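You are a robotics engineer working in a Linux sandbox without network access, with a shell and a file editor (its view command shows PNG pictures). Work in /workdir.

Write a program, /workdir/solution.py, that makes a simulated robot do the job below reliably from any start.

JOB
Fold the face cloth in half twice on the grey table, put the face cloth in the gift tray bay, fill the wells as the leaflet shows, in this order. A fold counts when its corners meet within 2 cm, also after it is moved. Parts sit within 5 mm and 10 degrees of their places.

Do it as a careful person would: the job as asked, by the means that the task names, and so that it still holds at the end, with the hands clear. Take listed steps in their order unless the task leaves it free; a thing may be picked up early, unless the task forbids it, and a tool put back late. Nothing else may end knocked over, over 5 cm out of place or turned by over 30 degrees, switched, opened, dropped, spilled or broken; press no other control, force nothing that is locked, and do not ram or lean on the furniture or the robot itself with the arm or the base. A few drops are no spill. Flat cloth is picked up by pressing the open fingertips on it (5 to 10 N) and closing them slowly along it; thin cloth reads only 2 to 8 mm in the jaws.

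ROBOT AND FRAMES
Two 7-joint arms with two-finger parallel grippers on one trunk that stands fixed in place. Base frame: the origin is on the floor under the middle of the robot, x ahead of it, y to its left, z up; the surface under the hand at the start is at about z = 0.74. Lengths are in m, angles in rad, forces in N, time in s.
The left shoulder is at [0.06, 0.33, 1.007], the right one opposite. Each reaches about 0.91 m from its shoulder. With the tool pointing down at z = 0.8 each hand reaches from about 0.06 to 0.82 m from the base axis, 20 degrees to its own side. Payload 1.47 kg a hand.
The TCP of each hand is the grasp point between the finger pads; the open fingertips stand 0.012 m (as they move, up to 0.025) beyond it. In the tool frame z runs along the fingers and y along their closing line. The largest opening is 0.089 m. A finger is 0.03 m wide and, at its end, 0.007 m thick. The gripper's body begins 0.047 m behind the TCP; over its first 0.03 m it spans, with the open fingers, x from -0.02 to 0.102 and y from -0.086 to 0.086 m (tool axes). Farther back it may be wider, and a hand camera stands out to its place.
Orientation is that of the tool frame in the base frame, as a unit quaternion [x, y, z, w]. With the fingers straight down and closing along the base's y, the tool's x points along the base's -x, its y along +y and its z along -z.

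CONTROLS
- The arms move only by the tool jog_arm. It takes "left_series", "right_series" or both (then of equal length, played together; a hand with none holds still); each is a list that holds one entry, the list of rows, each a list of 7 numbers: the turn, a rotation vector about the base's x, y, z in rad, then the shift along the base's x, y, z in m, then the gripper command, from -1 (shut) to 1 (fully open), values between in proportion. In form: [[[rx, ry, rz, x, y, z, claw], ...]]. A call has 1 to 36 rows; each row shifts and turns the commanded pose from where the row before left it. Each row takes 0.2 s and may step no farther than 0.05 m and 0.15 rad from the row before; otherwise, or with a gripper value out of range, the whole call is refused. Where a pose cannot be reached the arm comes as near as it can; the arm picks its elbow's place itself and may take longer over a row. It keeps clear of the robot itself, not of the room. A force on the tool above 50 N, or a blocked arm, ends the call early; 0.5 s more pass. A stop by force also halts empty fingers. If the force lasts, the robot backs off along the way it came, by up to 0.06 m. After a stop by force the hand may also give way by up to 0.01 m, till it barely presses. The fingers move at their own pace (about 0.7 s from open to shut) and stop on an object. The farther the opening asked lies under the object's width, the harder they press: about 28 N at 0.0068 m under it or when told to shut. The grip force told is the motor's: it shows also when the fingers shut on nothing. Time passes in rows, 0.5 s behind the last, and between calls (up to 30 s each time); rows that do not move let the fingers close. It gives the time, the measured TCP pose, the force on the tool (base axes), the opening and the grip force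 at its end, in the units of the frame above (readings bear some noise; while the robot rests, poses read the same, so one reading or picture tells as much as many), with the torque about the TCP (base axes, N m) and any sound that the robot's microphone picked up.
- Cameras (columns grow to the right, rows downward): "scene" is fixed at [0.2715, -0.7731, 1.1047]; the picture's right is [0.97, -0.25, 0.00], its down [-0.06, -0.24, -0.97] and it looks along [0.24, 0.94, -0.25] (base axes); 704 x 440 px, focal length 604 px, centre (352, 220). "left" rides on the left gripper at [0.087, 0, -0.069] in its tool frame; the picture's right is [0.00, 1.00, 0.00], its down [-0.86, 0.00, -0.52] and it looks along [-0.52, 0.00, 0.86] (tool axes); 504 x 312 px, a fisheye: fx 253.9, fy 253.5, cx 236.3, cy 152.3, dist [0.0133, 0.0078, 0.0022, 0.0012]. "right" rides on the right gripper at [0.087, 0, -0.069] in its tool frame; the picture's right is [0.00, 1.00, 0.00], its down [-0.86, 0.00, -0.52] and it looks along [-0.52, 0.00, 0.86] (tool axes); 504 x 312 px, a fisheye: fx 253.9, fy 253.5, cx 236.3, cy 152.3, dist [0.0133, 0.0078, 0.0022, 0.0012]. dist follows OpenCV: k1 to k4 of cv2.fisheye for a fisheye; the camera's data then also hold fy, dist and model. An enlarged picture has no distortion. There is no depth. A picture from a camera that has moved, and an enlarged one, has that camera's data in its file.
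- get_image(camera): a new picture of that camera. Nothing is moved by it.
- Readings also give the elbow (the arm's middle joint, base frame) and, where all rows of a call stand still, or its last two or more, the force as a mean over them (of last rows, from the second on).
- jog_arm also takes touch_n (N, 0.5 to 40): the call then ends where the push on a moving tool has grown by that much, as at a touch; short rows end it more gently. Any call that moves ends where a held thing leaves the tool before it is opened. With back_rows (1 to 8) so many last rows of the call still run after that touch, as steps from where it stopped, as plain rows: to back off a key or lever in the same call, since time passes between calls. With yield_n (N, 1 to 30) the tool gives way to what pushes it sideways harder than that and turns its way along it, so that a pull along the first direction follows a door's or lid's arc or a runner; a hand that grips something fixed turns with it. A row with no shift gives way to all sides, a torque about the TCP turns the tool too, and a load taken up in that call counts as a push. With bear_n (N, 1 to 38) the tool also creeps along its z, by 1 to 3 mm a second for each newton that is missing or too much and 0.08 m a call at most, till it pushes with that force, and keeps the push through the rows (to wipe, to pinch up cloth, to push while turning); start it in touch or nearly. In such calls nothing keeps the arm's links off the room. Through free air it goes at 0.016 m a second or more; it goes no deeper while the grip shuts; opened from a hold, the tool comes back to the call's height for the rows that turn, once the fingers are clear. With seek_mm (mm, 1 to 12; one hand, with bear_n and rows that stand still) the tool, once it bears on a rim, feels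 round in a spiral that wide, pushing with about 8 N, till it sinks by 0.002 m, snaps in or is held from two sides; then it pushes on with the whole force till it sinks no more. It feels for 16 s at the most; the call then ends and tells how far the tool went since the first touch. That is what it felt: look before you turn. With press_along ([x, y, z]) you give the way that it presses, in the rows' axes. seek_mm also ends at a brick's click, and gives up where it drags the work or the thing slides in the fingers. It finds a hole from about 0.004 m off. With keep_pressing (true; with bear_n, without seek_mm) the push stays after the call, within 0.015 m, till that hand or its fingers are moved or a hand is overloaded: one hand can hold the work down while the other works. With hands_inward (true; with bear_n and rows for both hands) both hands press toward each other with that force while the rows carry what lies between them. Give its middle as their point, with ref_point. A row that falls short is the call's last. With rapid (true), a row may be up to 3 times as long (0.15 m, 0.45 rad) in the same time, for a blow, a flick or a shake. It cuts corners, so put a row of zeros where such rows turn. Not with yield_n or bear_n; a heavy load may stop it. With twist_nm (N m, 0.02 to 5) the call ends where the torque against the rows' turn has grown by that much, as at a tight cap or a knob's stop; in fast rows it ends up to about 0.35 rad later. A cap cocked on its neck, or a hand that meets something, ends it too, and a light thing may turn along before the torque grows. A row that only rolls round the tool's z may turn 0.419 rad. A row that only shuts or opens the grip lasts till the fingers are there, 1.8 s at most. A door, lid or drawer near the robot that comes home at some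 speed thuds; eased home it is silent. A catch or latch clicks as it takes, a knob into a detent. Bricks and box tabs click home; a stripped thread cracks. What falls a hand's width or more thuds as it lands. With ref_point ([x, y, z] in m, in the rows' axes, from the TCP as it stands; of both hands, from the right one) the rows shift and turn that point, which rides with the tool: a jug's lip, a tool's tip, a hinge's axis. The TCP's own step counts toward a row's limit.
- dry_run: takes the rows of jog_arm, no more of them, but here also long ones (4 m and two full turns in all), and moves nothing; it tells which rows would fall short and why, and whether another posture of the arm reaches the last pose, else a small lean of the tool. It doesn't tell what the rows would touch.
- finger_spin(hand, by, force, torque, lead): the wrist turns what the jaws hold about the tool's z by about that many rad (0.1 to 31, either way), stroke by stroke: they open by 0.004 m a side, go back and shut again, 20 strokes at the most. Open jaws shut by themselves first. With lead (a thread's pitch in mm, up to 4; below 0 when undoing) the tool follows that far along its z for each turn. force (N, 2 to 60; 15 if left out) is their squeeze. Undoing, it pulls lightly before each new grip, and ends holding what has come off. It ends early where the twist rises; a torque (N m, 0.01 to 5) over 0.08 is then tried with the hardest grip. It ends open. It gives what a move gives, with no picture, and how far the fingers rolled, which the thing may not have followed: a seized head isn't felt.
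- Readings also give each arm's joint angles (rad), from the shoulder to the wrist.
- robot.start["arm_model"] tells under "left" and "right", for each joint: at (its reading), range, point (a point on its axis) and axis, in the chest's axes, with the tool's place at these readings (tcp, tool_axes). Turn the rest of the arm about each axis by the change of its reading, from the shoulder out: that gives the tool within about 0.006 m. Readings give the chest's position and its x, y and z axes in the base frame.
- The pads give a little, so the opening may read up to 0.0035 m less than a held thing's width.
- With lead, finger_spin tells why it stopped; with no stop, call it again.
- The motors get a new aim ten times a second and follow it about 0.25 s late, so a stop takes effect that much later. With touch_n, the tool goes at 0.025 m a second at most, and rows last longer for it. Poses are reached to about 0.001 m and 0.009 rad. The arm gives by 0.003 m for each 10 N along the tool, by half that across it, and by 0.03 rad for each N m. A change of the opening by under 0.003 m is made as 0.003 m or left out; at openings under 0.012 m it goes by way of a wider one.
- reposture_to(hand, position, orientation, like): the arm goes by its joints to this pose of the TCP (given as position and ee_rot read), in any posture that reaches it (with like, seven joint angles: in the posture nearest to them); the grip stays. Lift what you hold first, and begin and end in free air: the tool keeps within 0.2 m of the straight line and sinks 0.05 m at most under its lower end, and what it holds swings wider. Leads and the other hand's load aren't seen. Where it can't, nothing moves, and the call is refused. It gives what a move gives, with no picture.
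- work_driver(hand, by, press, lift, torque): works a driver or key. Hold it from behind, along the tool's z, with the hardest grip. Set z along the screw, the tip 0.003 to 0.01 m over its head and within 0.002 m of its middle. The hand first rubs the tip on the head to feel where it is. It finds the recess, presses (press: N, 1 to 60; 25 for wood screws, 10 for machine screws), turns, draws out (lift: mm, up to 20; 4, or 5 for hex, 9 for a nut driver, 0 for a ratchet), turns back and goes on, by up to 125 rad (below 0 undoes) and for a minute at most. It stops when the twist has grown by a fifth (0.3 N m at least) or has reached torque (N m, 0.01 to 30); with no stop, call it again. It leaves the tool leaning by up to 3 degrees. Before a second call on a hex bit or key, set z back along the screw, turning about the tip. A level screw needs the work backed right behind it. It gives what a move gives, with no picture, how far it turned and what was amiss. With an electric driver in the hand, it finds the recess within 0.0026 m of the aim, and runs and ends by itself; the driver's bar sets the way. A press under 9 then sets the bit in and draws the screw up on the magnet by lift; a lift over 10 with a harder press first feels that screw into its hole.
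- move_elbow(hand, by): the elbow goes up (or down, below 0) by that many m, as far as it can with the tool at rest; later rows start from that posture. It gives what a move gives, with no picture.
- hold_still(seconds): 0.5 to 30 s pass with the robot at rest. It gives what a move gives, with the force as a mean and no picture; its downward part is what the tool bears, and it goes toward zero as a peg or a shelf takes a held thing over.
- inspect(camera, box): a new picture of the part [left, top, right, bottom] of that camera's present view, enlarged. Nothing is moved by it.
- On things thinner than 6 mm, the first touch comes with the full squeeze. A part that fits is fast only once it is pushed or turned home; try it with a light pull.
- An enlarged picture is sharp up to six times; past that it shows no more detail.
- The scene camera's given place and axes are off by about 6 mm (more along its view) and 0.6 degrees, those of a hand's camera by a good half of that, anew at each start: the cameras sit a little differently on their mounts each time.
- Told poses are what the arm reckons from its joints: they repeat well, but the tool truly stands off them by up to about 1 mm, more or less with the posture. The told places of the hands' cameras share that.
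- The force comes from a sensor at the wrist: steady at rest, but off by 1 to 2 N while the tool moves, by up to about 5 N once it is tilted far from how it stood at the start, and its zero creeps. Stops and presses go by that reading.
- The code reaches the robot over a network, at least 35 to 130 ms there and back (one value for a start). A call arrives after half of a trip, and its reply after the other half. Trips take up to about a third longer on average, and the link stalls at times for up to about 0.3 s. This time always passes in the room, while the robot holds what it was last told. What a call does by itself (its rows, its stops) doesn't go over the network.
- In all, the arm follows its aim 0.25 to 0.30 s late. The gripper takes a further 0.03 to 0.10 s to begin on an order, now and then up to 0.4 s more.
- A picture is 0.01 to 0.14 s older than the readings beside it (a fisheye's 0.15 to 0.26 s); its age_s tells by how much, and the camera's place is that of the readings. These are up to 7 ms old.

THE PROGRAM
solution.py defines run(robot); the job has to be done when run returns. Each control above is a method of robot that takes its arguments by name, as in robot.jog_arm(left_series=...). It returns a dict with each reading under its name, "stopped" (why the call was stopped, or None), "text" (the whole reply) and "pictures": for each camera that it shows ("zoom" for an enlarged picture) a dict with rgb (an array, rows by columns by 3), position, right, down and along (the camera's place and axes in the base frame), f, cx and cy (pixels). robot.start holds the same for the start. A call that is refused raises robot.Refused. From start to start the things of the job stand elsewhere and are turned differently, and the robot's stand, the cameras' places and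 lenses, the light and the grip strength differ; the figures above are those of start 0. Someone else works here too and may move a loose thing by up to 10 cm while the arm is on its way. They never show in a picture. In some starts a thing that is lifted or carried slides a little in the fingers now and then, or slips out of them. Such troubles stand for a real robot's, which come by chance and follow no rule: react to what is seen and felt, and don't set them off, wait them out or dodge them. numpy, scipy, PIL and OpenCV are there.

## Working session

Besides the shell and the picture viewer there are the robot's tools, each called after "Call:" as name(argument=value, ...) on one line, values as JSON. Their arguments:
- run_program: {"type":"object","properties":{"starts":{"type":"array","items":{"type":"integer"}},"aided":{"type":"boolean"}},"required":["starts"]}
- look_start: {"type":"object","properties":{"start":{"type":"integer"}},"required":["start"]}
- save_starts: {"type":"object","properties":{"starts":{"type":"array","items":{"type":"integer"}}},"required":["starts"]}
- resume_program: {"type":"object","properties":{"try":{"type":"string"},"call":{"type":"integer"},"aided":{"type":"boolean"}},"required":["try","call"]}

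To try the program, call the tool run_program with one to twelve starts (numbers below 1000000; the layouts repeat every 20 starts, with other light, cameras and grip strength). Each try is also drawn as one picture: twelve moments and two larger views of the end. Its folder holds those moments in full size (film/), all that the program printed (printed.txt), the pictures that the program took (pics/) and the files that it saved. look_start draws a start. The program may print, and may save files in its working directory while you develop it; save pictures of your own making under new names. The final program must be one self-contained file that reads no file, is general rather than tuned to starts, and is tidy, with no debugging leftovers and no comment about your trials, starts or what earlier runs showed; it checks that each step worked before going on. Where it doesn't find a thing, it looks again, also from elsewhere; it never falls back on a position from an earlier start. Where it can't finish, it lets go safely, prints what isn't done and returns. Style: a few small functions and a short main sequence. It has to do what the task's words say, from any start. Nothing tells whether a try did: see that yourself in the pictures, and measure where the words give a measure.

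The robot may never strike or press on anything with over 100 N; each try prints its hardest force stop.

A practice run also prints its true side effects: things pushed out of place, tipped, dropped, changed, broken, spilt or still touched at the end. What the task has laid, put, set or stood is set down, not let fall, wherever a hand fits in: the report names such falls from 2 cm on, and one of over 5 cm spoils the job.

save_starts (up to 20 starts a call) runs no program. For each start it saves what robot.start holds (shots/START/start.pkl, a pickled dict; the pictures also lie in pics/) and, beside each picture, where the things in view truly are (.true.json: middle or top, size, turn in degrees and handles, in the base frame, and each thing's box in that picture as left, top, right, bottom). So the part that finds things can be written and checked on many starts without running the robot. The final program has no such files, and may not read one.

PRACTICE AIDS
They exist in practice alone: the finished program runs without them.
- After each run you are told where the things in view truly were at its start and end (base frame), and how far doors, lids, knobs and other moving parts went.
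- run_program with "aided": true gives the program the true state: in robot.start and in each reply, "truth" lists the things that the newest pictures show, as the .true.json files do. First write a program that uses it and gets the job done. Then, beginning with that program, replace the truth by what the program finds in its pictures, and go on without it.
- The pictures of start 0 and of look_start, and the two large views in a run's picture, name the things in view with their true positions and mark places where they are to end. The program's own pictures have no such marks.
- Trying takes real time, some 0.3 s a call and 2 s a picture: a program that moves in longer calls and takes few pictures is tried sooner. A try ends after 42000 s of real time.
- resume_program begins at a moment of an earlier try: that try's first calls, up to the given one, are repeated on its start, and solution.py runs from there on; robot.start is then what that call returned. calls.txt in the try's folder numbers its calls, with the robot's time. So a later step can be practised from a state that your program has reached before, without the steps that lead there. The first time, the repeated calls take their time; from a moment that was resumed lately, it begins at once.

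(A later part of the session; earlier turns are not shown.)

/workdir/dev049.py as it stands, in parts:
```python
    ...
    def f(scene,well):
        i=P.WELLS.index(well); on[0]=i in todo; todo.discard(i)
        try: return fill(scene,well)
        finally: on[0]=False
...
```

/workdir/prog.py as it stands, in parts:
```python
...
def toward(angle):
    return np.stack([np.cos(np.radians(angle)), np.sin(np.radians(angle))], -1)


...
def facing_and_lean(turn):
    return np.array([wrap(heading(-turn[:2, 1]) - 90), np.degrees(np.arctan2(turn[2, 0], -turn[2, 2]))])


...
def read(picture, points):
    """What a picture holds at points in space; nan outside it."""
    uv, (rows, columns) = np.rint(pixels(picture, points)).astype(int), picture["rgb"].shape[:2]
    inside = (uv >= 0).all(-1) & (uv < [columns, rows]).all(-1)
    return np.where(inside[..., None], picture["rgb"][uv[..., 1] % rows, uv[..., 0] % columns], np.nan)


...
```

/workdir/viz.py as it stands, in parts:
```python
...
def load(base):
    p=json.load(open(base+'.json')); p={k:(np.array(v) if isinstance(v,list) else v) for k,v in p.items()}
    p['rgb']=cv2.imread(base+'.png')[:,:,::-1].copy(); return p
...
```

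```bash
cd /workdir && cat m3.py; cat pp.py | head -30; ls runs/050_start315 | head -30; grep -v "^LOOK\|^CU\|^TAKE\|^LAY" runs/050_start315/log.txt | cut -c1-150 | awk 'f||/DROP|LOST/{f=1;print}' | tail -n +76 | grep -v "settled None" | head -60
```

```text
import glob,cv2,numpy as np,json,sys
# python m3.py run first last size : montage of a plain run's pictures
d='runs/'+sys.argv[1]; a,b,S=map(int,sys.argv[2:5])
tiles=[]
for f in sorted(glob.glob(d+'/pics/*_zoom.png'),key=lambda f:int(f.split('/')[-1].split('_')[0])):
    n=int(f.split('/')[-1].split('_')[0])
    if a<=n<=b:
        im=cv2.imread(f); t=np.zeros((S,S,3),np.uint8); k=S/max(im.shape[:2]); r=cv2.resize(im,None,fx=k,fy=k,interpolation=cv2.INTER_AREA); t[:r.shape[0],:r.shape[1]]=r[:S,:S]
        cv2.putText(t,str(n),(3,18),0,0.6,(0,0,255),2); tiles.append(t)
C=1920//S
while len(tiles)%C: tiles.append(np.zeros((S,S,3),np.uint8))
cv2.imwrite('v/a.png',np.vstack([np.hstack(tiles[i:i+C]) for i in range(0,len(tiles),C)]))
"""pp.py cols h run/pic_*.pkl -> v/a.png"""
import sys,pickle,numpy as np,cv2
from PIL import Image
cols,h=int(sys.argv[1]),int(sys.argv[2]); ims=[]
for f in sys.argv[3:]:
    p=pickle.load(open(f,'rb'))[0]; im=np.clip(p['rgb'].astype(np.float32),0,255).astype(np.uint8)
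    im=cv2.resize(im,(int(im.shape[1]*h/im.shape[0]),h),interpolation=cv2.INTER_AREA)
    cv2.putText(im,f.split('/')[-2][4:]+' '+f.split('_')[-1][:3],(3,14),0,.5,(255,0,255),1); ims.append(im)
w=max(i.shape[1] for i in ims); rows=(len(ims)+cols-1)//cols
out=np.zeros((rows*h,cols*w,3),np.uint8)
for k,i in enumerate(ims): out[k//cols*h:k//cols*h+h,k%cols*w:k%cols*w+i.shape[1]]=i
Image.fromarray(out).save('v/a.png'); print(out.shape)
calls.txt
film
film.png
fit_286.pkl
fit_295.pkl
fit_316.pkl
fit_325.pkl
fit_343.pkl
fit_360.pkl
fit_377.pkl
fit_394.pkl
fit_411.pkl
fit_428.pkl
fit_472.pkl
fit_481.pkl
fit_490.pkl
fit_499.pkl
fit_508.pkl
fit_525.pkl
fit_542.pkl
fit_559.pkl
fit_576.pkl
fit_593.pkl
fit_610.pkl
fit_627.pkl
fit_644.pkl
fit_653.pkl
fit_662.pkl
fit_671.pkl
fit_680.pkl
593-601 t=822 move_aside [ 0.4427 -0.1694] TURN
601-610 t=830 sight_stray 0.53 vial at [ 445 -171   19] tilt 97 head -86 | true tilt 90 yaw 5 err [ 1 -6 -7]
614-615 t=840 grip [ 0.0107 -0.      0.022 ] w25.3 [94.  0.]
610-618 t=847 move_aside [ 0.4431 -0.1693] TURN
618-627 t=855 sight_stray 0.53 vial at [ 443 -168   25] tilt 105 head -86 | true tilt 90 yaw 3 err [-1 -4 -1]
631-632 t=864 grip [-0.0284 -0.      0.0294] w22.4 [94. -0.]
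627-635 t=870 move_aside [ 0.4422 -0.1696] TURN
PRINT 635 A part does not stand on the table (vial); looking for it.
635-644 t=878 sight_stray 0.00 None
644-653 t=887 sight_stray 0.00 None
653-662 t=897 sight_stray 0.00 None
662-671 t=905 sight_stray 0.54 vial at [ 444 -178   22] tilt 97 head -91 | true tilt 90 yaw -1 err [  1 -10  -4]
671-680 t=913 sight_stray 0.53 vial at [ 443 -174   19] tilt 100 head -90 | true tilt 90 yaw -1 err [ 0 -6 -7]
684-685 t=923 grip [ 0.0098 -0.      0.0208] w24.9 [89.  0.]
680-688 t=930 move_aside [ 0.4423 -0.1695] TURN
688-697 t=936 sight_stray 0.52 vial at [ 442 -169   24] tilt 104 head -89 | true tilt 90 yaw 1 err [ 0 -4 -2]
701-702 t=944 grip [-0.0342  0.      0.0309] w22.4 [90.  0.]
697-705 t=951 move_aside [ 0.442  -0.1697] TURN
705-714 t=958 sight_stray 0.53 vial at [ 443 -173   19] tilt 101 head -88 | true tilt 90 yaw 0 err [ 0 -6 -7]
718-719 t=967 grip [0.0096 0.     0.0216] w24.3 [91. -0.]
714-722 t=973 move_aside [ 0.4418 -0.1689] TURN
722-731 t=980 sight_stray 0.52 vial at [ 443 -170   19] tilt 99 head -88 | true tilt 90 yaw 3 err [ 0 -6 -7]
735-736 t=989 grip [ 0.0104 -0.      0.0208] w24.3 [91. -0.]
731-739 t=996 move_aside [ 0.4423 -0.1699] TURN
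739-748 t=1004 sight_stray 0.52 vial at [ 442 -168   25] tilt 105 head -89 | true tilt 90 yaw 0 err [-1 -4 -1]
752-753 t=1013 grip [-0.0339  0.      0.0294] w22.4 [91.  0.]
748-756 t=1019 move_aside [ 0.4424 -0.1701] TURN
756-765 t=1026 sight_stray 0.53 vial at [ 441 -172   24] tilt 101 head -87 | true tilt 90 yaw 0 err [-1 -3 -2]
769-770 t=1034 grip [-0.0297 -0.      0.0309] w22.8 [92. -0.]
765-773 t=1041 move_aside [ 0.4431 -0.1692] TURN
773-782 t=1048 sight_stray 0.54 vial at [ 443 -173   20] tilt 100 head -93 | true tilt 90 yaw 0 err [ 1 -6 -6]
786-787 t=1057 grip [-0.0347 -0.      0.0358] w21.7 [86.  0.]
782-790 t=1063 move_aside [ 0.4417 -0.1691] TURN
790-799 t=1071 sight_stray 0.53 vial at [ 444 -169   22] tilt 98 head -91 | true tilt 90 yaw -180 err [ 0 -4 -4]
803-804 t=1080 grip [-0.0245 -0.      0.0326] w22.8 [89. -0.]
799-807 t=1087 move_aside [ 0.4422 -0.1694] TURN
PRINT 807 A part does not stand on the table (balm); looking for it.
807-816 t=1094 sight_stray 0.00 None
816-825 t=1102 sight_stray 0.00 None
825-834 t=1110 sight_stray 0.00 None
834-843 t=1119 sight_stray 0.00 None
843-852 t=1126 sight_stray 0.50 balm at [ 438 -162   36] tilt 19 head 151 | true tilt 90 yaw 13 err [ 141 -134  767]
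852-861 t=1135 sight_stray 0.48 balm at [ 439 -161   34] tilt 14 head -149 | true tilt 90 yaw 13 err [ 142 -133  765]
864-865 t=1142 grip None w0.0 [60.  0.]
861-866 t=1144 move_aside [ 0.4385 -0.1613] free
866-875 t=1152 sight_stray 0.45 balm at [ 445 -166   39] tilt 23 head -138 | true tilt 90 yaw 13 err [ 148 -138  770]
875-884 t=1160 sight_stray 0.48 balm at [ 440 -157   45] tilt 44 head 116 | true tilt 90 yaw 13 err [ 143 -129  776]
884-893 t=1169 sight_stray 0.45 balm at [ 445 -166   40] tilt 157 head 40 | true tilt 90 yaw 13 err [ 148 -138  771]
893-902 t=1178 sight_stray 0.42 balm at [ 441 -159   51] tilt 37 head -169 | true tilt 90 yaw 13 err [ 144 -131  782]
CAP t=1184
END t=1188 red 1/0/0/y-1 ora 1/0/0/y-2 yel 1/0/0/y-3 gre 0/0/0/y7 blu 2/0/0/y10 pur 1/0/0/y1 via 115/5/90 via 76/5/90 bal 167/-745/90 bal 201/-745/90 
REAL 4513
```

```bash
cd /workdir && for s in 300; do echo "== $s"; grep -v "^LOOK\|^CU\|^TAKE\|^LAY" runs/050_start$s/log.txt | cut -c1-150 | awk 'f||/DROP|LOST/{f=1;print}' | grep -v "settled None" ; done
```

```text
== 300
DROP 267 t406 20 [ 0.69   -0.1348  0.772 ]
256-268 t=408 fill vial False
PRINT 289 A part does not stand on the table (vial); looking for it.
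289-298 t=443 sight_stray 0.57 vial at [ 715 -139   38] tilt 60 head -2 | true tilt 61 yaw -107 err [-1 -1  4]
302-303 t=452 grip [0.0045 0.     0.0123] w25.2 [-3.  0.]
298-306 t=460 move_aside [ 0.4313 -0.13  ] TURN
306-315 t=468 sight_stray 0.49 vial at [ 431 -147   14] tilt 89 head -85 | true tilt 90 yaw 2 err [  0 -14   1]
315-318 t=472 settled vial at [ 431 -147   12] tilt 90 head -85 | true tilt 90 yaw 2 err [  0 -14  -1]
321-322 t=480 grip [-0.0072 -0.      0.0178] w24.8 [94. 60.]
318-325 t=486 tip_over facing 94
325-334 t=494 sight_stray 0.50 vial at [ 441 -207   14] tilt 92 head 91 | true tilt 90 yaw 7 err [1 2 1]
334-343 t=504 sight_stray 0.49 vial at [ 442 -209   15] tilt 89 head 90 | true tilt 90 yaw 7 err [2 0 2]
343-346 t=508 settled vial at [ 442 -209   12] tilt 90 head 90 | true tilt 90 yaw 7 err [ 2  0 -1]
349-350 t=516 grip [ 0.0065 -0.      0.0172] w24.8 [ 90. -30.]
346-353 t=523 tip_over facing 90
353-362 t=531 sight_stray 1.00 vial at [ 442 -209   34] tilt 0 head 0 | true tilt 0 yaw -21 err [0 0 0]
362-365 t=535 settled vial at [ 442 -209   34] tilt 0 head 0 | true tilt 0 yaw -21 err [0 0 0]
268-365 t=535 tidy_up filled 6 missing []
365-383 t=562 fill vial True
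DROP 394 t580 21 [ 0.6495 -0.1379  0.7726]
383-395 t=581 fill vial False
407 note_wells lost ['vial'] gained []
PRINT 416 A part does not stand on the table (vial); looking for it.
416-425 t=616 sight_stray 0.68 vial at [ 676 -136   34] tilt 50 head 0 | true tilt 54 yaw 96 err [ 0 -2  1]
429-430 t=626 grip [-0.0032  0.      0.0159] w24.8 [0. 0.]
425-433 t=634 move_aside [ 0.4312 -0.1312] TURN
433-442 t=641 sight_stray 0.60 vial at [ 432 -133   14] tilt 91 head 89 | true tilt 90 yaw -180 err [ 0 -1  1]
442-445 t=645 settled vial at [ 432 -133   12] tilt 90 head 89 | true tilt 90 yaw -180 err [ 0 -1 -1]
448-449 t=653 grip [ 0.0072 -0.      0.0166] w24.8 [ 90. -30.]
445-452 t=660 tip_over facing 89
452-461 t=668 sight_stray 1.00 vial at [ 432 -133   34] tilt 0 head 0 | true tilt 0 yaw -172 err [-1 -1  0]
461-464 t=672 settled vial at [ 432 -133   34] tilt 0 head 0 | true tilt 0 yaw -172 err [-1 -1  0]
PRINT 464 A part does not stand on the table (vial); looking for it.
464-473 t=680 sight_stray 0.65 vial at [ 717 -137   38] tilt 47 head -4 | true tilt 48 yaw -38 err [ 0 -1  3]
473-482 t=690 sight_stray 0.69 vial at [ 717 -137   36] tilt 45 head -4 | true tilt 48 yaw -38 err [ 0 -1  1]
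489-492 t=706 set_down vial True [0.3705 0.0292]
492-501 t=715 sight_stray 0.69 vial at [ 717 -137   36] tilt 46 head -5 | true tilt 48 yaw -38 err [ 0 -1  1]
504-505 t=723 grip [-0.004   0.      0.0131] w24.8 [-5. -0.]
501-508 t=731 move_aside [ 0.4316 -0.131 ] TURN
508-517 t=739 sight_stray 0.52 vial at [ 433 -135   14] tilt 92 head 87 | true tilt 90 yaw 0 err [2 0 1]
517-520 t=743 settled vial at [ 433 -135   12] tilt 90 head 87 | true tilt 90 yaw 0 err [ 2  0 -1]
523-524 t=751 grip [0.0071 0.     0.0171] w24.8 [ 87. -30.]
520-527 t=757 tip_over facing 87
527-536 t=765 sight_stray 1.00 vial at [ 433 -134   34] tilt 0 head 0 | true tilt 0 yaw 61 err [ 0 -1  0]
536-539 t=769 settled vial at [ 433 -134   34] tilt 0 head 0 | true tilt 0 yaw 61 err [ 0 -1  0]
395-539 t=769 tidy_up filled 6 missing []
539-557 t=798 fill vial True
DROP 568 t811 10 [ 0.5723 -0.1139  0.7857]
557-569 t=813 fill balm False
PRINT 590 A part does not stand on the table (balm); looking for it.
590-599 t=848 sight_stray 0.67 balm at [576 -59  24] tilt 88 head 175 | true tilt 90 yaw 87 err [-1  0  1]
603-604 t=857 grip None w0.0 [-4.  0.]
599-605 t=858 move_aside [ 0.5757 -0.0588] TURN
605-614 t=868 sight_stray 0.73 balm at [577 -60  25] tilt 90 head -5 | true tilt 90 yaw 86 err [ 0 -1  2]
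618-619 t=876 grip None w0.0 [-5. -0.]
614-620 t=878 move_aside [ 0.5767 -0.0596] TURN
620-629 t=887 sight_stray 0.72 balm at [577 -59  26] tilt 91 head 179 | true tilt 90 yaw 90 err [ 0 -1  3]
633-634 t=896 grip None w0.0 [-1.  0.]
629-635 t=898 move_aside [ 0.5769 -0.059 ] TURN
635-644 t=907 sight_stray 0.69 balm at [577 -58  24] tilt 88 head -172 | true tilt 90 yaw 98 err [-1 -1  1]
648-649 t=917 grip None w0.0 [7. 0.]
644-650 t=919 move_aside [ 0.5768 -0.0577] TURN
650-659 t=929 sight_stray 0.67 balm at [578 -58  25] tilt 85 head -171 | true tilt 90 yaw 98 err [ 0 -1  2]
663-664 t=939 grip None w0.0 [8. 0.]
659-665 t=940 move_aside [ 0.5776 -0.0582] TURN
665-674 t=951 sight_stray 0.65 balm at [578 -57  24] tilt 86 head -166 | true tilt 90 yaw 102 err [ 0 -1  1]
678-679 t=960 grip None w0.0 [13.  0.]
674-680 t=962 move_aside [ 0.5784 -0.0574] TURN
680-689 t=973 sight_stray 0.67 balm at [579 -58  25] tilt 93 head -169 | true tilt 90 yaw 103 err [ 1 -1  2]
693-694 t=981 grip None w0.0 [11.  0.]
689-695 t=983 move_aside [ 0.5785 -0.0577] TURN
695-704 t=993 sight_stray 0.64 balm at [579 -57  25] tilt 92 head -166 | true tilt 90 yaw 104 err [ 1 -1  2]
708-709 t=1001 grip None w0.0 [14.  0.]
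704-710 t=1003 move_aside [ 0.5787 -0.0566] TURN
569-710 t=1003 tidy_up filled 7 missing ['balm']
710-728 t=1028 fill balm True
DROP 739 t1043 13 [ 0.5148 -0.0875  0.7807]
728-740 t=1045 fill balm False
761-764 t=1072 settled balm at [491 -33  32] tilt 0 head 0 | true tilt 0 yaw 80 err [-1 -1  0]
PRINT 764 A part does not stand on the table (balm); looking for it.
764-773 t=1080 sight_stray 0.63 balm at [579 -57  27] tilt 97 head 16 | true tilt 90 yaw 105 err [ 0 -1  4]
773-782 t=1090 sight_stray 0.64 balm at [580 -58  26] tilt 95 head 15 | true tilt 90 yaw 105 err [ 1 -2  3]
786-787 t=1098 grip None w0.0 [15. -0.]
782-788 t=1100 move_aside [ 0.58   -0.0576] TURN
788-797 t=1108 sight_stray 0.65 balm at [580 -59  26] tilt 94 head 13 | true tilt 90 yaw 103 err [ 1 -1  3]
801-802 t=1116 grip None w0.0 [14.  0.]
797-803 t=1117 move_aside [ 0.5802 -0.0586] TURN
803-812 t=1126 sight_stray 0.65 balm at [580 -58  27] tilt 86 head -165 | true tilt 90 yaw 104 err [0 0 4]
816-817 t=1135 grip None w0.0 [15.  0.]
812-818 t=1137 move_aside [ 0.5805 -0.0585] TURN
818-827 t=1145 sight_stray 0.66 balm at [580 -60  27] tilt 95 head 12 | true tilt 90 yaw 102 err [ 0 -1  4]
831-832 t=1153 grip None w0.0 [12. -0.]
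827-833 t=1155 move_aside [ 0.5804 -0.0595] TURN
833-842 t=1164 sight_stray 0.66 balm at [580 -60  27] tilt 98 head 12 | true tilt 90 yaw 101 err [ 0 -1  4]
846-847 t=1173 grip None w0.0 [12.  0.]
842-848 t=1174 move_aside [ 0.5797 -0.0598] TURN
848-857 t=1182 sight_stray 0.66 balm at [581 -60  27] tilt 83 head -167 | true tilt 90 yaw 102 err [ 1 -1  4]
861-862 t=1190 grip None w0.0 [13.  0.]
857-863 t=1192 move_aside [ 0.5806 -0.0596] TURN
863-872 t=1200 sight_stray 0.66 balm at [581 -59  26] tilt 94 head 11 | true tilt 90 yaw 101 err [1 0 3]
876-877 t=1208 grip None w0.0 [11.  0.]
872-878 t=1210 move_aside [ 0.5806 -0.0595] TURN
878-887 t=1218 sight_stray 0.67 balm at [581 -60  26] tilt 98 head 9 | true tilt 90 yaw 99 err [ 0 -1  3]
891-892 t=1226 grip None w0.0 [10. -0.]
887-893 t=1228 move_aside [ 0.5809 -0.0601] TURN
740-893 t=1228 tidy_up filled 8 missing ['balm']
893-911 t=1251 fill balm True
911-911 t=1251 fill balm False
PRINT 932 A part does not stand on the table (balm); looking for it.
932-941 t=1283 sight_stray 0.62 balm at [582 -59  26] tilt 88 head 9 | true tilt 90 yaw 101 err [1 0 3]
941-950 t=1293 sight_stray 0.68 balm at [581 -60  25] tilt 87 head -171 | true tilt 90 yaw 101 err [ 0 -1  2]
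954-955 t=1301 grip None w0.0 [ 9. -0.]
950-956 t=1303 move_aside [ 0.5806 -0.0599] TURN
956-965 t=1312 sight_stray 0.65 balm at [583 -59  26] tilt 82 head -164 | true tilt 90 yaw 104 err [ 1 -1  3]
CAP t=1312
END t=1316 red 1/0/0/y1 ora 1/0/0/y2 yel 1/0/0/y1 gre 1/0/0/y2 blu 2/0/0/y2 pur 1/0/0/y3 via 40/0/0 via 0/0/0 bal 0/0/0 bal 0/0/0 bal 35/0/0
REAL 4512
```

```bash
cd /workdir && R=runs/050_start315; python pp.py 4 440 $R/pic_294.pkl $R/pic_297.pkl $R/pic_298.pkl $R/pic_3{10,13,16,19,22,25,37,40,43}.pkl 2>/dev/null || ls $R | grep pic_ | tr '\n' ' '; sed -n '299,307p;326,334p' $R/texts.txt | cut -c1-420
```

```text
pic_004.pkl pic_007.pkl pic_010.pkl pic_013.pkl pic_016.pkl pic_019.pkl pic_022.pkl pic_026.pkl pic_029.pkl pic_032.pkl pic_035.pkl pic_039.pkl pic_044.pkl pic_053.pkl pic_057.pkl pic_062.pkl pic_071.pkl pic_073.pkl pic_079.pkl pic_086.pkl pic_091.pkl pic_099.pkl pic_102.pkl pic_107.pkl pic_110.pkl pic_113.pkl pic_123.pkl pic_127.pkl pic_130.pkl pic_145.pkl pic_148.pkl pic_163.pkl pic_166.pkl pic_181.pkl pic_184.pkl pic_199.pkl pic_202.pkl pic_220.pkl pic_223.pkl pic_241.pkl pic_244.pkl pic_253.pkl pic_256.pkl pic_259.pkl pic_265.pkl pic_268.pkl pic_271.pkl pic_274.pkl pic_277.pkl pic_280.pkl pic_286.pkl pic_289.pkl pic_292.pkl pic_295.pkl pic_298.pkl pic_310.pkl pic_313.pkl pic_316.pkl pic_319.pkl pic_322.pkl pic_325.pkl pic_337.pkl pic_340.pkl pic_343.pkl pic_354.pkl pic_357.pkl pic_360.pkl pic_371.pkl pic_374.pkl pic_377.pkl pic_388.pkl pic_391.pkl pic_394.pkl pic_405.pkl pic_408.pkl pic_411.pkl pic_422.pkl pic_425.pkl pic_428.pkl pic_439.pkl pic_442.pkl pic_445.pkl pic_448.pkl pic_451.pkl pic_454.pkl pic_457.pkl pic_460.pkl pic_463.pkl pic_466.pkl pic_469.pkl pic_472.pkl pic_475.pkl pic_478.pkl pic_481.pkl pic_484.pkl pic_487.pkl pic_490.pkl pic_493.pkl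 pic_496.pkl pic_499.pkl pic_502.pkl pic_505.pkl pic_508.pkl pic_519.pkl pic_522.pkl pic_525.pkl pic_536.pkl pic_539.pkl pic_542.pkl pic_553.pkl pic_556.pkl pic_559.pkl pic_570.pkl pic_573.pkl pic_576.pkl pic_587.pkl pic_590.pkl pic_593.pkl pic_604.pkl pic_607.pkl pic_610.pkl pic_621.pkl pic_624.pkl pic_627.pkl pic_638.pkl pic_641.pkl pic_644.pkl pic_647.pkl pic_650.pkl pic_653.pkl pic_656.pkl pic_659.pkl pic_662.pkl pic_665.pkl pic_668.pkl pic_671.pkl pic_674.pkl pic_677.pkl pic_680.pkl pic_691.pkl pic_694.pkl pic_697.pkl pic_708.pkl pic_711.pkl pic_714.pkl pic_725.pkl pic_728.pkl pic_731.pkl pic_742.pkl pic_745.pkl pic_748.pkl pic_759.pkl pic_762.pkl pic_765.pkl pic_776.pkl pic_779.pkl pic_782.pkl pic_793.pkl pic_796.pkl pic_799.pkl pic_810.pkl pic_813.pkl pic_816.pkl pic_819.pkl pic_822.pkl pic_825.pkl pic_828.pkl pic_831.pkl pic_834.pkl pic_837.pkl pic_840.pkl pic_843.pkl pic_846.pkl pic_849.pkl pic_852.pkl pic_855.pkl pic_858.pkl pic_861.pkl pic_869.pkl pic_872.pkl pic_875.pkl pic_878.pkl pic_881.pkl pic_884.pkl pic_887.pkl pic_890.pkl pic_893.pkl pic_896.pkl pic_899.pkl pic_902.pkl pic_905.pkl pic_908.pkl pic_911.pkl 299 jog_arm real 4.9 {'right_series': 3, 'rapid': True} time: 428.3 | left_position: [0.3596, 0.4605, 1.0499] | left_ft_force: [0.2, 0.2, -0.1] | left_width: 0.0887 | left_gripper_force: 0.0 | right_position: [0.5737, -0.2252, 0.8806] | right_ft_force: [0.9, 0.3, -0.5] | right_width: 0.0428 | right_gripper_force: 0.1
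300 jog_arm real 4.2 {'right_series': 2} time: 429.2 | left_position: [0.3597, 0.4601, 1.05] | left_ft_force: [0.3, 0.3, 0.1] | left_width: 0.0887 | left_gripper_force: 0.0 | right_position: [0.5732, -0.2251, 0.8391] | right_ft_force: [1.5, 0.1, -0.5] | right_width: 0.0428 | right_gripper_force: 0.0
301 jog_arm real 29.3 {'right_series': 2, 'touch_n': 3} time: 432.7 | left_position: [0.3598, 0.4601, 1.05] | left_ft_force: [0.5, 0.2, -0.1] | left_width: 0.0887 | left_gripper_force: 0.1 | right_position: [0.5729, -0.2258, 0.7778] | right_ft_force: [1.0, -0.1, 0.2] | right_width: 0.0428 | right_gripper_force: 0.0 | stopped in row 2 (right hand): the force on the tool changed by as much as was asked; the commanded p
302 jog_arm real 16.2 {'right_series': 1} time: 433.4 | left_position: [0.3598, 0.4601, 1.05] | left_ft_force: [0.5, 0.2, 0.0] | left_width: 0.0887 | left_gripper_force: 0.0 | right_position: [0.5733, -0.2245, 0.7801] | right_ft_force: [1.3, 0.1, -0.4] | right_width: 0.0428 | right_gripper_force: 0.1
303 jog_arm real 59.2 {'right_series': 2} time: 439.2 | left_position: [0.3598, 0.4601, 1.05] | left_ft_force: [0.5, 0.2, -0.2] | left_mean force: [0.48, 0.23, -0.05] | left_width: 0.0887 | left_gripper_force: 0.1 | right_position: [0.574, -0.225, 0.7807] | right_ft_force: [-0.4, 0.0, 3.2] | right_mean force: [0.66, 0.03, 0.93] | right_width: 0.0272 | right_gripper_force: 24.8
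304 jog_arm real 104.8 {'right_series': 16} time: 443.0 | left_position: [0.3598, 0.4601, 1.0499] | left_ft_force: [0.4, 0.4, 0.0] | left_width: 0.0887 | left_gripper_force: 0.1 | right_position: [0.4416, -0.1783, 0.798] | right_ft_force: [0.9, 0.3, -0.5] | right_width: 0.0 | right_gripper_force: 20.1 | heard: thud, thud, thud, thud
305 hold_still real 8.7 {'seconds': 1} time: 444.6 | left_position: [0.3598, 0.4601, 1.0499] | left_ft_force: [0.5, 0.3, -0.2] | left_mean force: [0.33, 0.38, -0.2] | left_width: 0.0887 | left_gripper_force: 0.1 | right_position: [0.4418, -0.1783, 0.798] | right_ft_force: [1.1, 0.3, -0.5] | right_mean force: [0.99, 0.24, -0.54] | right_width: 0.0 | right_gripper_force: 20.5
306 get_image real 2.6 {'camera': 'right'} taken
307 jog_arm real 9.5 {'right_series': 4} time: 446.2 | left_position: [0.3598, 0.4601, 1.0499] | left_ft_force: [0.1, 0.3, -0.3] | left_width: 0.0887 | left_gripper_force: 0.0 | right_position: [0.4413, -0.1786, 0.8603] | right_ft_force: [1.2, -0.2, -0.6] | right_width: 0.0319 | right_gripper_force: 0.1
326 jog_arm real 6.7 {'right_series': 3, 'rapid': True} time: 466.1 | left_position: [0.3601, 0.46, 1.0499] | left_ft_force: [0.0, -0.1, 0.0] | left_width: 0.0887 | left_gripper_force: 0.0 | right_position: [0.5425, -0.2195, 0.8799] | right_ft_force: [0.7, -0.1, -0.3] | right_width: 0.0435 | right_gripper_force: 0.0
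327 jog_arm real 4.3 {'right_series': 2} time: 467.1 | left_position: [0.3599, 0.4601, 1.0499] | left_ft_force: [-0.2, 0.1, 0.1] | left_width: 0.0887 | left_gripper_force: 0.1 | right_position: [0.5425, -0.2181, 0.8403] | right_ft_force: [1.0, -0.1, -0.3] | right_width: 0.0435 | right_gripper_force: 0.0
328 jog_arm real 29.7 {'right_series': 2, 'touch_n': 3} time: 470.5 | left_position: [0.3599, 0.4601, 1.05] | left_ft_force: [0.0, 0.3, 0.1] | left_width: 0.0887 | left_gripper_force: 0.0 | right_position: [0.5427, -0.219, 0.7799] | right_ft_force: [0.8, -0.4, 0.9] | right_width: 0.0435 | right_gripper_force: 0.0 | stopped in row 2 (right hand): the force on the tool changed by as much as was asked; the commanded pos
329 jog_arm real 14.1 {'right_series': 1} time: 471.2 | left_position: [0.3599, 0.4601, 1.0499] | left_ft_force: [-0.2, 0.2, 0.0] | left_width: 0.0887 | left_gripper_force: 0.0 | right_position: [0.5424, -0.219, 0.7818] | right_ft_force: [0.5, -0.3, -0.2] | right_width: 0.0435 | right_gripper_force: 0.0
330 jog_arm real 5.3 {'right_series': 2} time: 472.4 | left_position: [0.3599, 0.4601, 1.0499] | left_ft_force: [-0.1, 0.2, -0.1] | left_mean force: [-0.04, 0.24, -0.04] | left_width: 0.0887 | left_gripper_force: 0.1 | right_position: [0.5426, -0.2189, 0.7825] | right_ft_force: [0.7, -0.2, 1.7] | right_mean force: [0.5, -0.27, 0.86] | right_width: 0.0207 | right_gripper_force: 25.0
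331 jog_arm real 29.0 {'right_series': 15} time: 475.7 | left_position: [0.3599, 0.46, 1.05] | left_ft_force: [-0.2, 0.1, 0.1] | left_width: 0.0887 | left_gripper_force: 0.1 | right_position: [0.4621, -0.1971, 0.8005] | right_ft_force: [0.5, -0.4, -0.4] | right_width: 0.0 | right_gripper_force: 18.1 | stopped in row 13 (right hand): the held thing left the tool; the commanded pose is now the measured one
332 hold_still real 6.3 {'seconds': 1} time: 477.2 | left_position: [0.3599, 0.4601, 1.0499] | left_ft_force: [-0.2, 0.3, -0.1] | left_mean force: [-0.13, 0.29, -0.02] | left_width: 0.0887 | left_gripper_force: 0.1 | right_position: [0.4622, -0.1969, 0.8013] | right_ft_force: [0.7, -0.1, -0.7] | right_mean force: [0.75, -0.21, -0.58] | right_width: 0.0 | right_gripper_force: 18.1
333 get_image real 2.4 {'camera': 'right'} taken
334 jog_arm real 13.7 {'right_series': 4} time: 479.0 | left_position: [0.3599, 0.4601, 1.05] | left_ft_force: [0.2, 0.4, 0.0] | left_width: 0.0887 | left_gripper_force: 0.1 | right_position: [0.4618, -0.1966, 0.8616] | right_ft_force: [0.7, 0.1, -0.8] | right_width: 0.0319 | right_gripper_force: 0.0
```

```bash
cd /workdir && R=runs/050_start315; Q=runs/050_start300; N=runs/050_start309; ls $N | grep "pic_5[5-9]" | tr '\n' ' '; python pp.py 5 380 $R/pic_{292,298,313,340,357}.pkl $N/pic_{561,564,567,580}.pkl $Q/pic_596.pkl; grep -c . $N/texts.txt; sed -n '568,573p' $N/texts.txt | sed 's/left_[a-z_ ]*: [^|]*|//g' | cut -c1-330
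```

```text
pic_552.pkl pic_555.pkl pic_558.pkl pic_561.pkl pic_564.pkl pic_567.pkl pic_577.pkl pic_580.pkl pic_583.pkl pic_594.pkl pic_597.pkl (760, 1900, 3)
858
568 jog_arm real 7.3 {'right_series': 7, 'rapid': True} time: 801.5 |     right_position: [0.6198, -0.2307, 0.8803] | right_ft_force: [0.0, 1.4, -0.3] | right_width: 0.0361 | right_gripper_force: 0.1
569 jog_arm real 2.2 {'right_series': 2} time: 802.5 |     right_position: [0.619, -0.2307, 0.8399] | right_ft_force: [0.3, 1.1, -0.2] | right_width: 0.0361 | right_gripper_force: 0.1
570 jog_arm real 6.7 {'right_series': 1, 'touch_n': 3} time: 805.0 |     right_position: [0.6202, -0.2304, 0.7968] | right_ft_force: [0.1, 1.3, -0.4] | right_width: 0.0361 | right_gripper_force: 0.1
571 jog_arm real 6.7 {'right_series': 2} time: 806.4 |      right_position: [0.6199, -0.2309, 0.797] | right_ft_force: [0.1, 1.2, -0.2] | right_mean force: [0.06, 1.24, -0.33] | right_width: 0.018 | right_gripper_force: 28.3
572 jog_arm real 33.8 {'right_series': 18} time: 810.8 |     right_position: [0.4453, -0.2148, 0.788] | right_ft_force: [2.8, -0.7, 7.0] | right_width: 0.018 | right_gripper_force: 27.8
573 jog_arm real 4.8 {'right_series': 1, 'touch_n': 3} time: 811.8 |     right_position: [0.4438, -0.2147, 0.7879] | right_ft_force: [-0.1, 1.2, -0.2] | right_width: 0.018 | right_gripper_force: 27.9 | stopped in row 1 (right hand): the force on the tool changed by as much as was asked; the commanded pose now lies on the row's l/workdir/pp.py:6: RuntimeWarning: invalid value encountered in cast
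  p=pickle.load(open(f,'rb'))[0]; im=np.clip(p['rgb'].astype(np.float32),0,255).astype(np.uint8)
```

View /workdir/v/a.png

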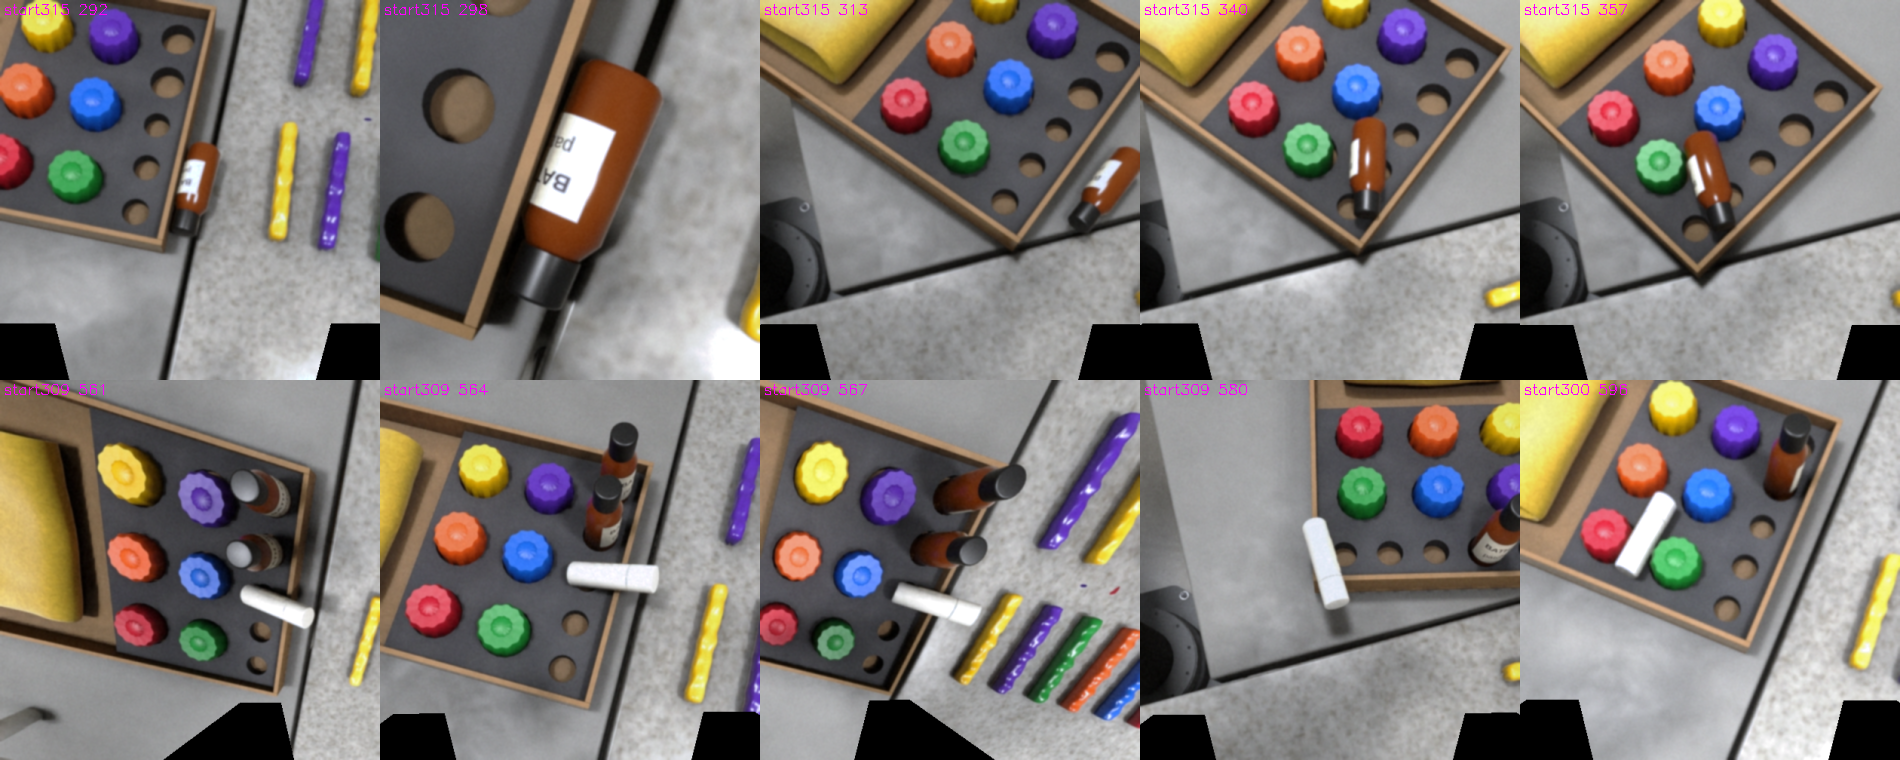

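```bash
cd /workdir && cat > t83.py <<'E'
import re,ast,numpy as np,glob,pickle
np.set_printoptions(suppress=True,precision=1,linewidth=200)
rows=[]
for d in sorted(glob.glob('runs/050_*')):
    L=open(d+'/log.txt').read().split('\n'); st=[]
    for l in L:
        if l.startswith('LOOK') and '[[' in l:
            c=np.array(ast.literal_eval(l[l.index('[['):]))*1000; a=float(re.search(r'along (\S+)',l).group(1)); u=np.array([np.cos(np.radians(a)),np.sin(np.radians(a))])
            s=(c[:,:2]-c[0,:2])@u; x=(c[:,:2]-c[0,:2])@[u[1],-u[0]]; st.append((s,x,c[:,2]-740,float(re.search(r'len (\S+)',l).group(1)),a))
        if l.startswith('LAY'): roll=int(l.split()[2])
        if l.startswith('TAKE'): w=l.split()[-1]
    cu=[l.split()[1:4] for l in L if l.startswith('CU')]
    print(d[-3:],'roll',roll,w,' | '.join('%s L%.0f'%(s[1:],ln) for s,x,z,ln,a in st),'x',st[-1][1][1:],[c[2][0] for c in cu],'drops',sum(l.startswith('DROP') for l in L),'lost',sum(l.startswith('LOST') for l in L),L[-2])
    rows.append((d,roll,st,cu))
pickle.dump(rows,open('v/rows050.pkl','wb'))
E
python t83.py; python pp.py 6 320 $(for d in runs/050_start{258,317,270,253,301,304}; do grep "^CU" $d/log.txt | awk -v d=$d '{printf "%s/pic_%03d.pkl ",d,$2}'; done) 2>/dev/null
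```

```text
253 roll 20 w10.9 [ 6.  12.9  5.2] L149 | [ 7.  14.1  5.9] L149 | [-7.   8.   7.1] L151 x [ 0.9  1.1 -3.9] ['T', 'T', 'T'] drops 4 lost 0 REAL 3432
258 roll 35 w10.9 [ 9.  16.9  4.2] L151 | [11.  19.   5.9] L149 | [ 8.  18.   9.1] L151 x [-1.9 -0.7 -2.8] ['T', 'T', 'T'] drops 5 lost 0 REAL 3921
259 roll 35 w10.6 [0.  9.  2.2] L148 | [ 1.  10.   1.8] L148 | [-8.1  6.   5.2] L149 x [ 1.8 -0.8 -8.9] ['T', 'T', 'T'] drops 4 lost 1 REAL 3780
270 roll 20 w11.7 [ 3.3 10.   6.3] L148 | [ 5.9 13.   8.9] L148 | [-7.8  5.   7.2] L150 x [-5.4 -0.8 -3.7] ['T', 'T', 'T'] drops 5 lost 2 REAL 4234
300 roll 20 w11.2 [-6.2  6.1  0.7] L146 | [-3.9  8.   1.8] L145 | [-15.1   1.1   4.3] L149 x [  3.6  -3.  -10.9] ['T', 'T', 'T'] drops 4 lost 0 REAL 4512
301 roll 35 w10.5 [11.2 17.   6.3] L150 | [12.  18.   5.9] L150 | [ 6.2 16.9  9.1] L154 x [-2.5  1.3 -1.3] ['T', 'T', 'T'] drops 4 lost 0 REAL 3623
304 roll 20 w10.9 [ 8.1 15.   5.1] L148 | [10.  18.   6.9] L148 | [-6.  7.  6.] L150 x [-2. -1. -3.] ['T', 'T', 'T'] drops 4 lost 0 REAL 3473
309 roll 35 w10.8 [-1.   9.   5.1] L148 | [ 2.  11.   6.9] L148 | [-9.   6.1  6.3] L149 x [-1.3 -3.8 -7.8] ['T', 'T', 'T'] drops 3 lost 4 REAL 4510
311 roll 20 w10.9 [-5.8  2.9  1.2] L147 | [-0.1  9.   7.8] L145 | [-10.   4.  10.] L151 x [-3. -2. -6.] ['T', 'T', 'T'] drops 4 lost 0 REAL 3469
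312 roll 35 w10.8 [-3.   6.   5.3] L147 | [-0.  10.   7.9] L146 | [-14.    2.1   5.3] L148 x [-1.  -0.9 -3.7] ['T', 'T', 'T'] drops 5 lost 0 REAL 4230
315 roll 35 w10.8 [ 4.9 14.   4.3] L149 | [ 7.  16.   5.8] L148 | [-2.  11.1  7.2] L153 x [ 0.9 -2.6 -6.8] ['T', 'T', 'T'] drops 1 lost 2 REAL 4513
317 roll 20 w11.5 [ 3.3 10.   5.3] L147 | [ 4.9 13.   6.9] L148 | [-7.9  5.1  7.1] L148 x [-3.2 -1.8 -3.8] ['T', 'T', 'T'] drops 4 lost 0 REAL 3454
(960, 1920, 3)
```

View /workdir/v/a.png

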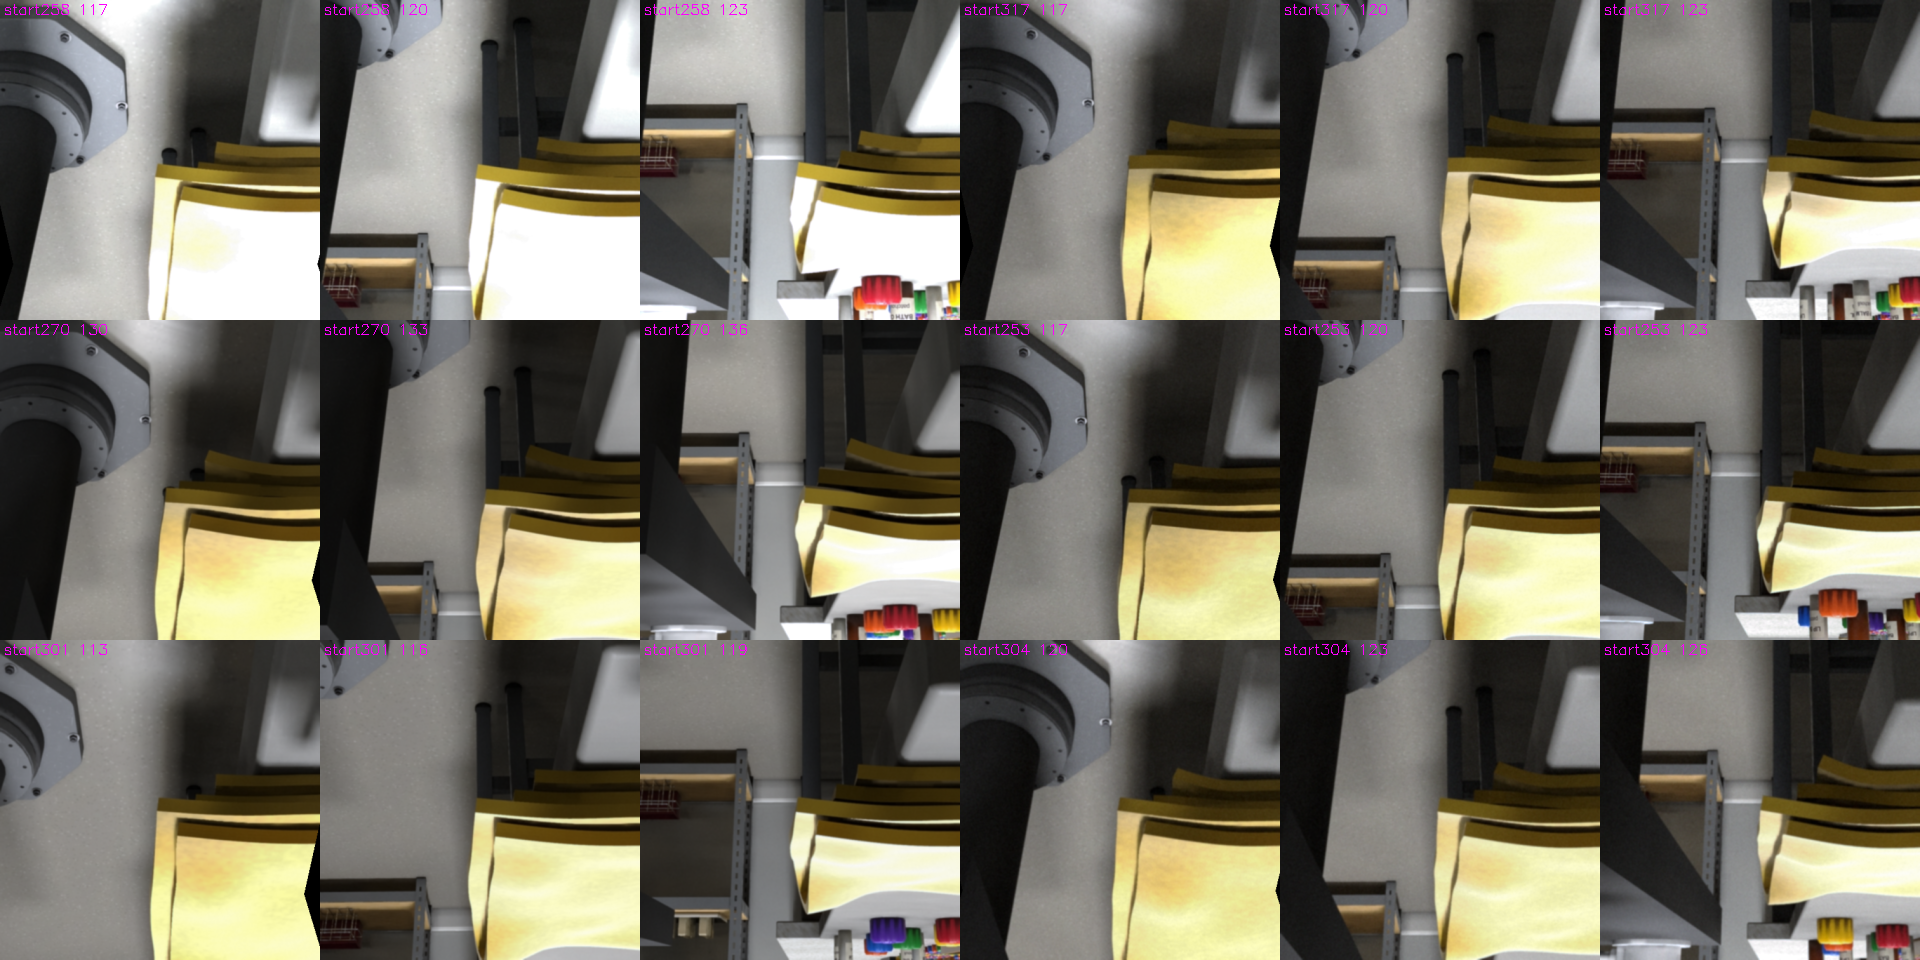

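```bash
cd /workdir && cat > t84.py <<'E'
import re,ast,numpy as np,glob,pickle,prog as P
np.set_printoptions(suppress=True,precision=1,linewidth=200)
out=[]
for d in sorted(glob.glob('runs/050_*')):
    L=[l for l in open(d+'/log.txt').read().split('\n') if l.startswith('LOOK')]
    i=max(k for k,l in enumerate(L) if ' folds 1 ' in l); n1=int(L[i].split()[1]); n2=int(L[i+1].split()[1]); al=float(re.search(r'along (\S+)',L[i]).group(1)); ln=float(re.search(r'len (\S+)',L[i]).group(1))
    u=P.toward(al); v=P.toward(al-90); A=np.array([v,u])
    pics=[int(f[-7:-4]) for f in sorted(glob.glob(d+'/pic_*.pkl'))]; mid=[n for n in pics if n1<n<n2][0]
    def cl(n):
        p,t,now=pickle.load(open(d+'/pic_%03d.pkl'%n,'rb')); c=[x for x in t if x['name']=='face cloth'][0]
        return np.array(c['own_corners'])[:,:2]@A.T*1000,now,np.array(c['own_corners'])[:,2]*1000-740
    c1,_,z1=cl(n1); cm,now,zm=cl(mid); c2,_,z2=cl(n2)
    T=open(d+'/texts.txt').read().split('\n'); l=[x for x in T if x.startswith('%d jog'%(mid+1))][0]
    tcp=np.array(ast.literal_eval(re.search(r'left_position: (\[.*?\])',l).group(1))); w=float(re.search(r'left_width: (\S+)',l).group(1))*1000
    from scipy.spatial.transform import Rotation as R
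    turn=R.from_quat(now['left_ee_rot']).as_matrix(); tip=(tcp+turn[:,2]*.0245)[:2]@A.T*1000; lean=P.facing_and_lean(turn)[1]
    D=c2[1,1]-c2[0,1]
    r=[D,w,lean,ln,cm[0,1]-c1[0,1],c2[0,1]-cm[0,1],cm[0,1]-tip[1],cm[3,1]-tip[1],c2[1,1]-tip[1],c2[2,1]-tip[1],*(c1[2]-c1[1]),*(c1[3]-c1[0]),cm[3,1]-cm[0,1],c2[1,0]-c2[0,0],z2[1]]
    out.append(r); print(d[-3:],np.array(r))
out=np.array(out); print('    D0 w lean len slid1 slid2 c0-tip c3-tip c1-tip c2-tip  R(x,y) L(x,y) c3-c0mid dx z1'); print('mean',out.mean(0)); print('sd  ',out.std(0,ddof=1)); print('corr',np.corrcoef(out.T)[0].round(2)*10)
E
python t84.py 2>&1 | grep -v Warn
```

```text
253 [  6.   10.9  -0.2 284.5 -15.1   1.9  41.2  44.7  49.1  55.8   7.   12.5  -6.8   3.5   3.5   0.4  23. ]
258 [  9.   10.   -0.3 283.4 -14.    0.   43.   45.5  52.1  59.9   6.8  10.5  -5.8   3.4   2.4  -0.4  23. ]
259 [  0.    9.9  -0.  283.6 -15.    1.   46.2  48.6  47.2  56.1   2.3  10.9 -12.    1.4   2.4   0.   23. ]
270 [  3.4  10.8  -0.2 285.7 -16.    3.   42.2  47.8  48.6  55.2   9.2  14.3  -7.6   5.6   5.5  -4.7  24. ]
300 [ -6.2  10.8  -0.3 281.1 -13.9   0.9  48.8  48.4  43.6  55.8  -1.8   3.1 -12.   -0.3  -0.3   2.7  23. ]
301 [ 11.3  10.5  -0.1 284.9 -15.1  -0.1  41.7  46.2  52.9  58.5   8.1  12.4  -5.6   4.5   4.5  -3.   22. ]
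304 [  8.1   9.9  -0.2 282.8 -16.    1.   44.   47.2  53.   59.9   5.4   8.8  -5.9   3.3   3.2  -1.6  24. ]
309 [ -0.9   9.2  -0.2 281.7 -15.   -0.1  46.2  49.6  45.2  55.    2.5   8.9  -6.8   3.4   3.4  -1.1  25. ]
311 [ -5.8  10.4  -0.2 284.  -15.    0.9  50.8  53.4  46.   54.7   8.   12.4 -20.9   1.6   2.5  -3.5  34. ]
312 [ -2.9   8.4  -0.6 281.2 -16.    0.   46.1  51.6  43.2  52.1   7.   12.5  -6.6   5.5   5.5  -1.2  24. ]
315 [  4.9  10.4   0.1 282.8 -15.    1.   46.2  49.6  52.1  61.1   1.4   8.9  -7.8   3.4   3.4   2.2  22. ]
317 [  3.4  10.8  -0.3 284.8 -16.1   0.   43.8  48.4  47.2  53.8   8.1  13.4  -7.7   4.6   4.6  -4.8  25. ]
    D0 w lean len slid1 slid2 c0-tip c3-tip c1-tip c2-tip  R(x,y) L(x,y) c3-c0mid dx z1
mean [  2.5  10.2  -0.2 283.4 -15.2   0.8  45.   48.4  48.3  56.5   5.3  10.7  -8.8   3.3   3.4  -1.2  24.3]
sd   [5.7 0.7 0.2 1.5 0.7 0.9 2.9 2.5 3.6 2.8 3.4 3.  4.4 1.7 1.6 2.4 3.2]
corr [10.   2.3  2.9  5.  -1.3 -0.3 -8.5 -7.7  9.1  6.6  3.9  3.   7.   4.9  3.6 -1.5 -5.3]
```

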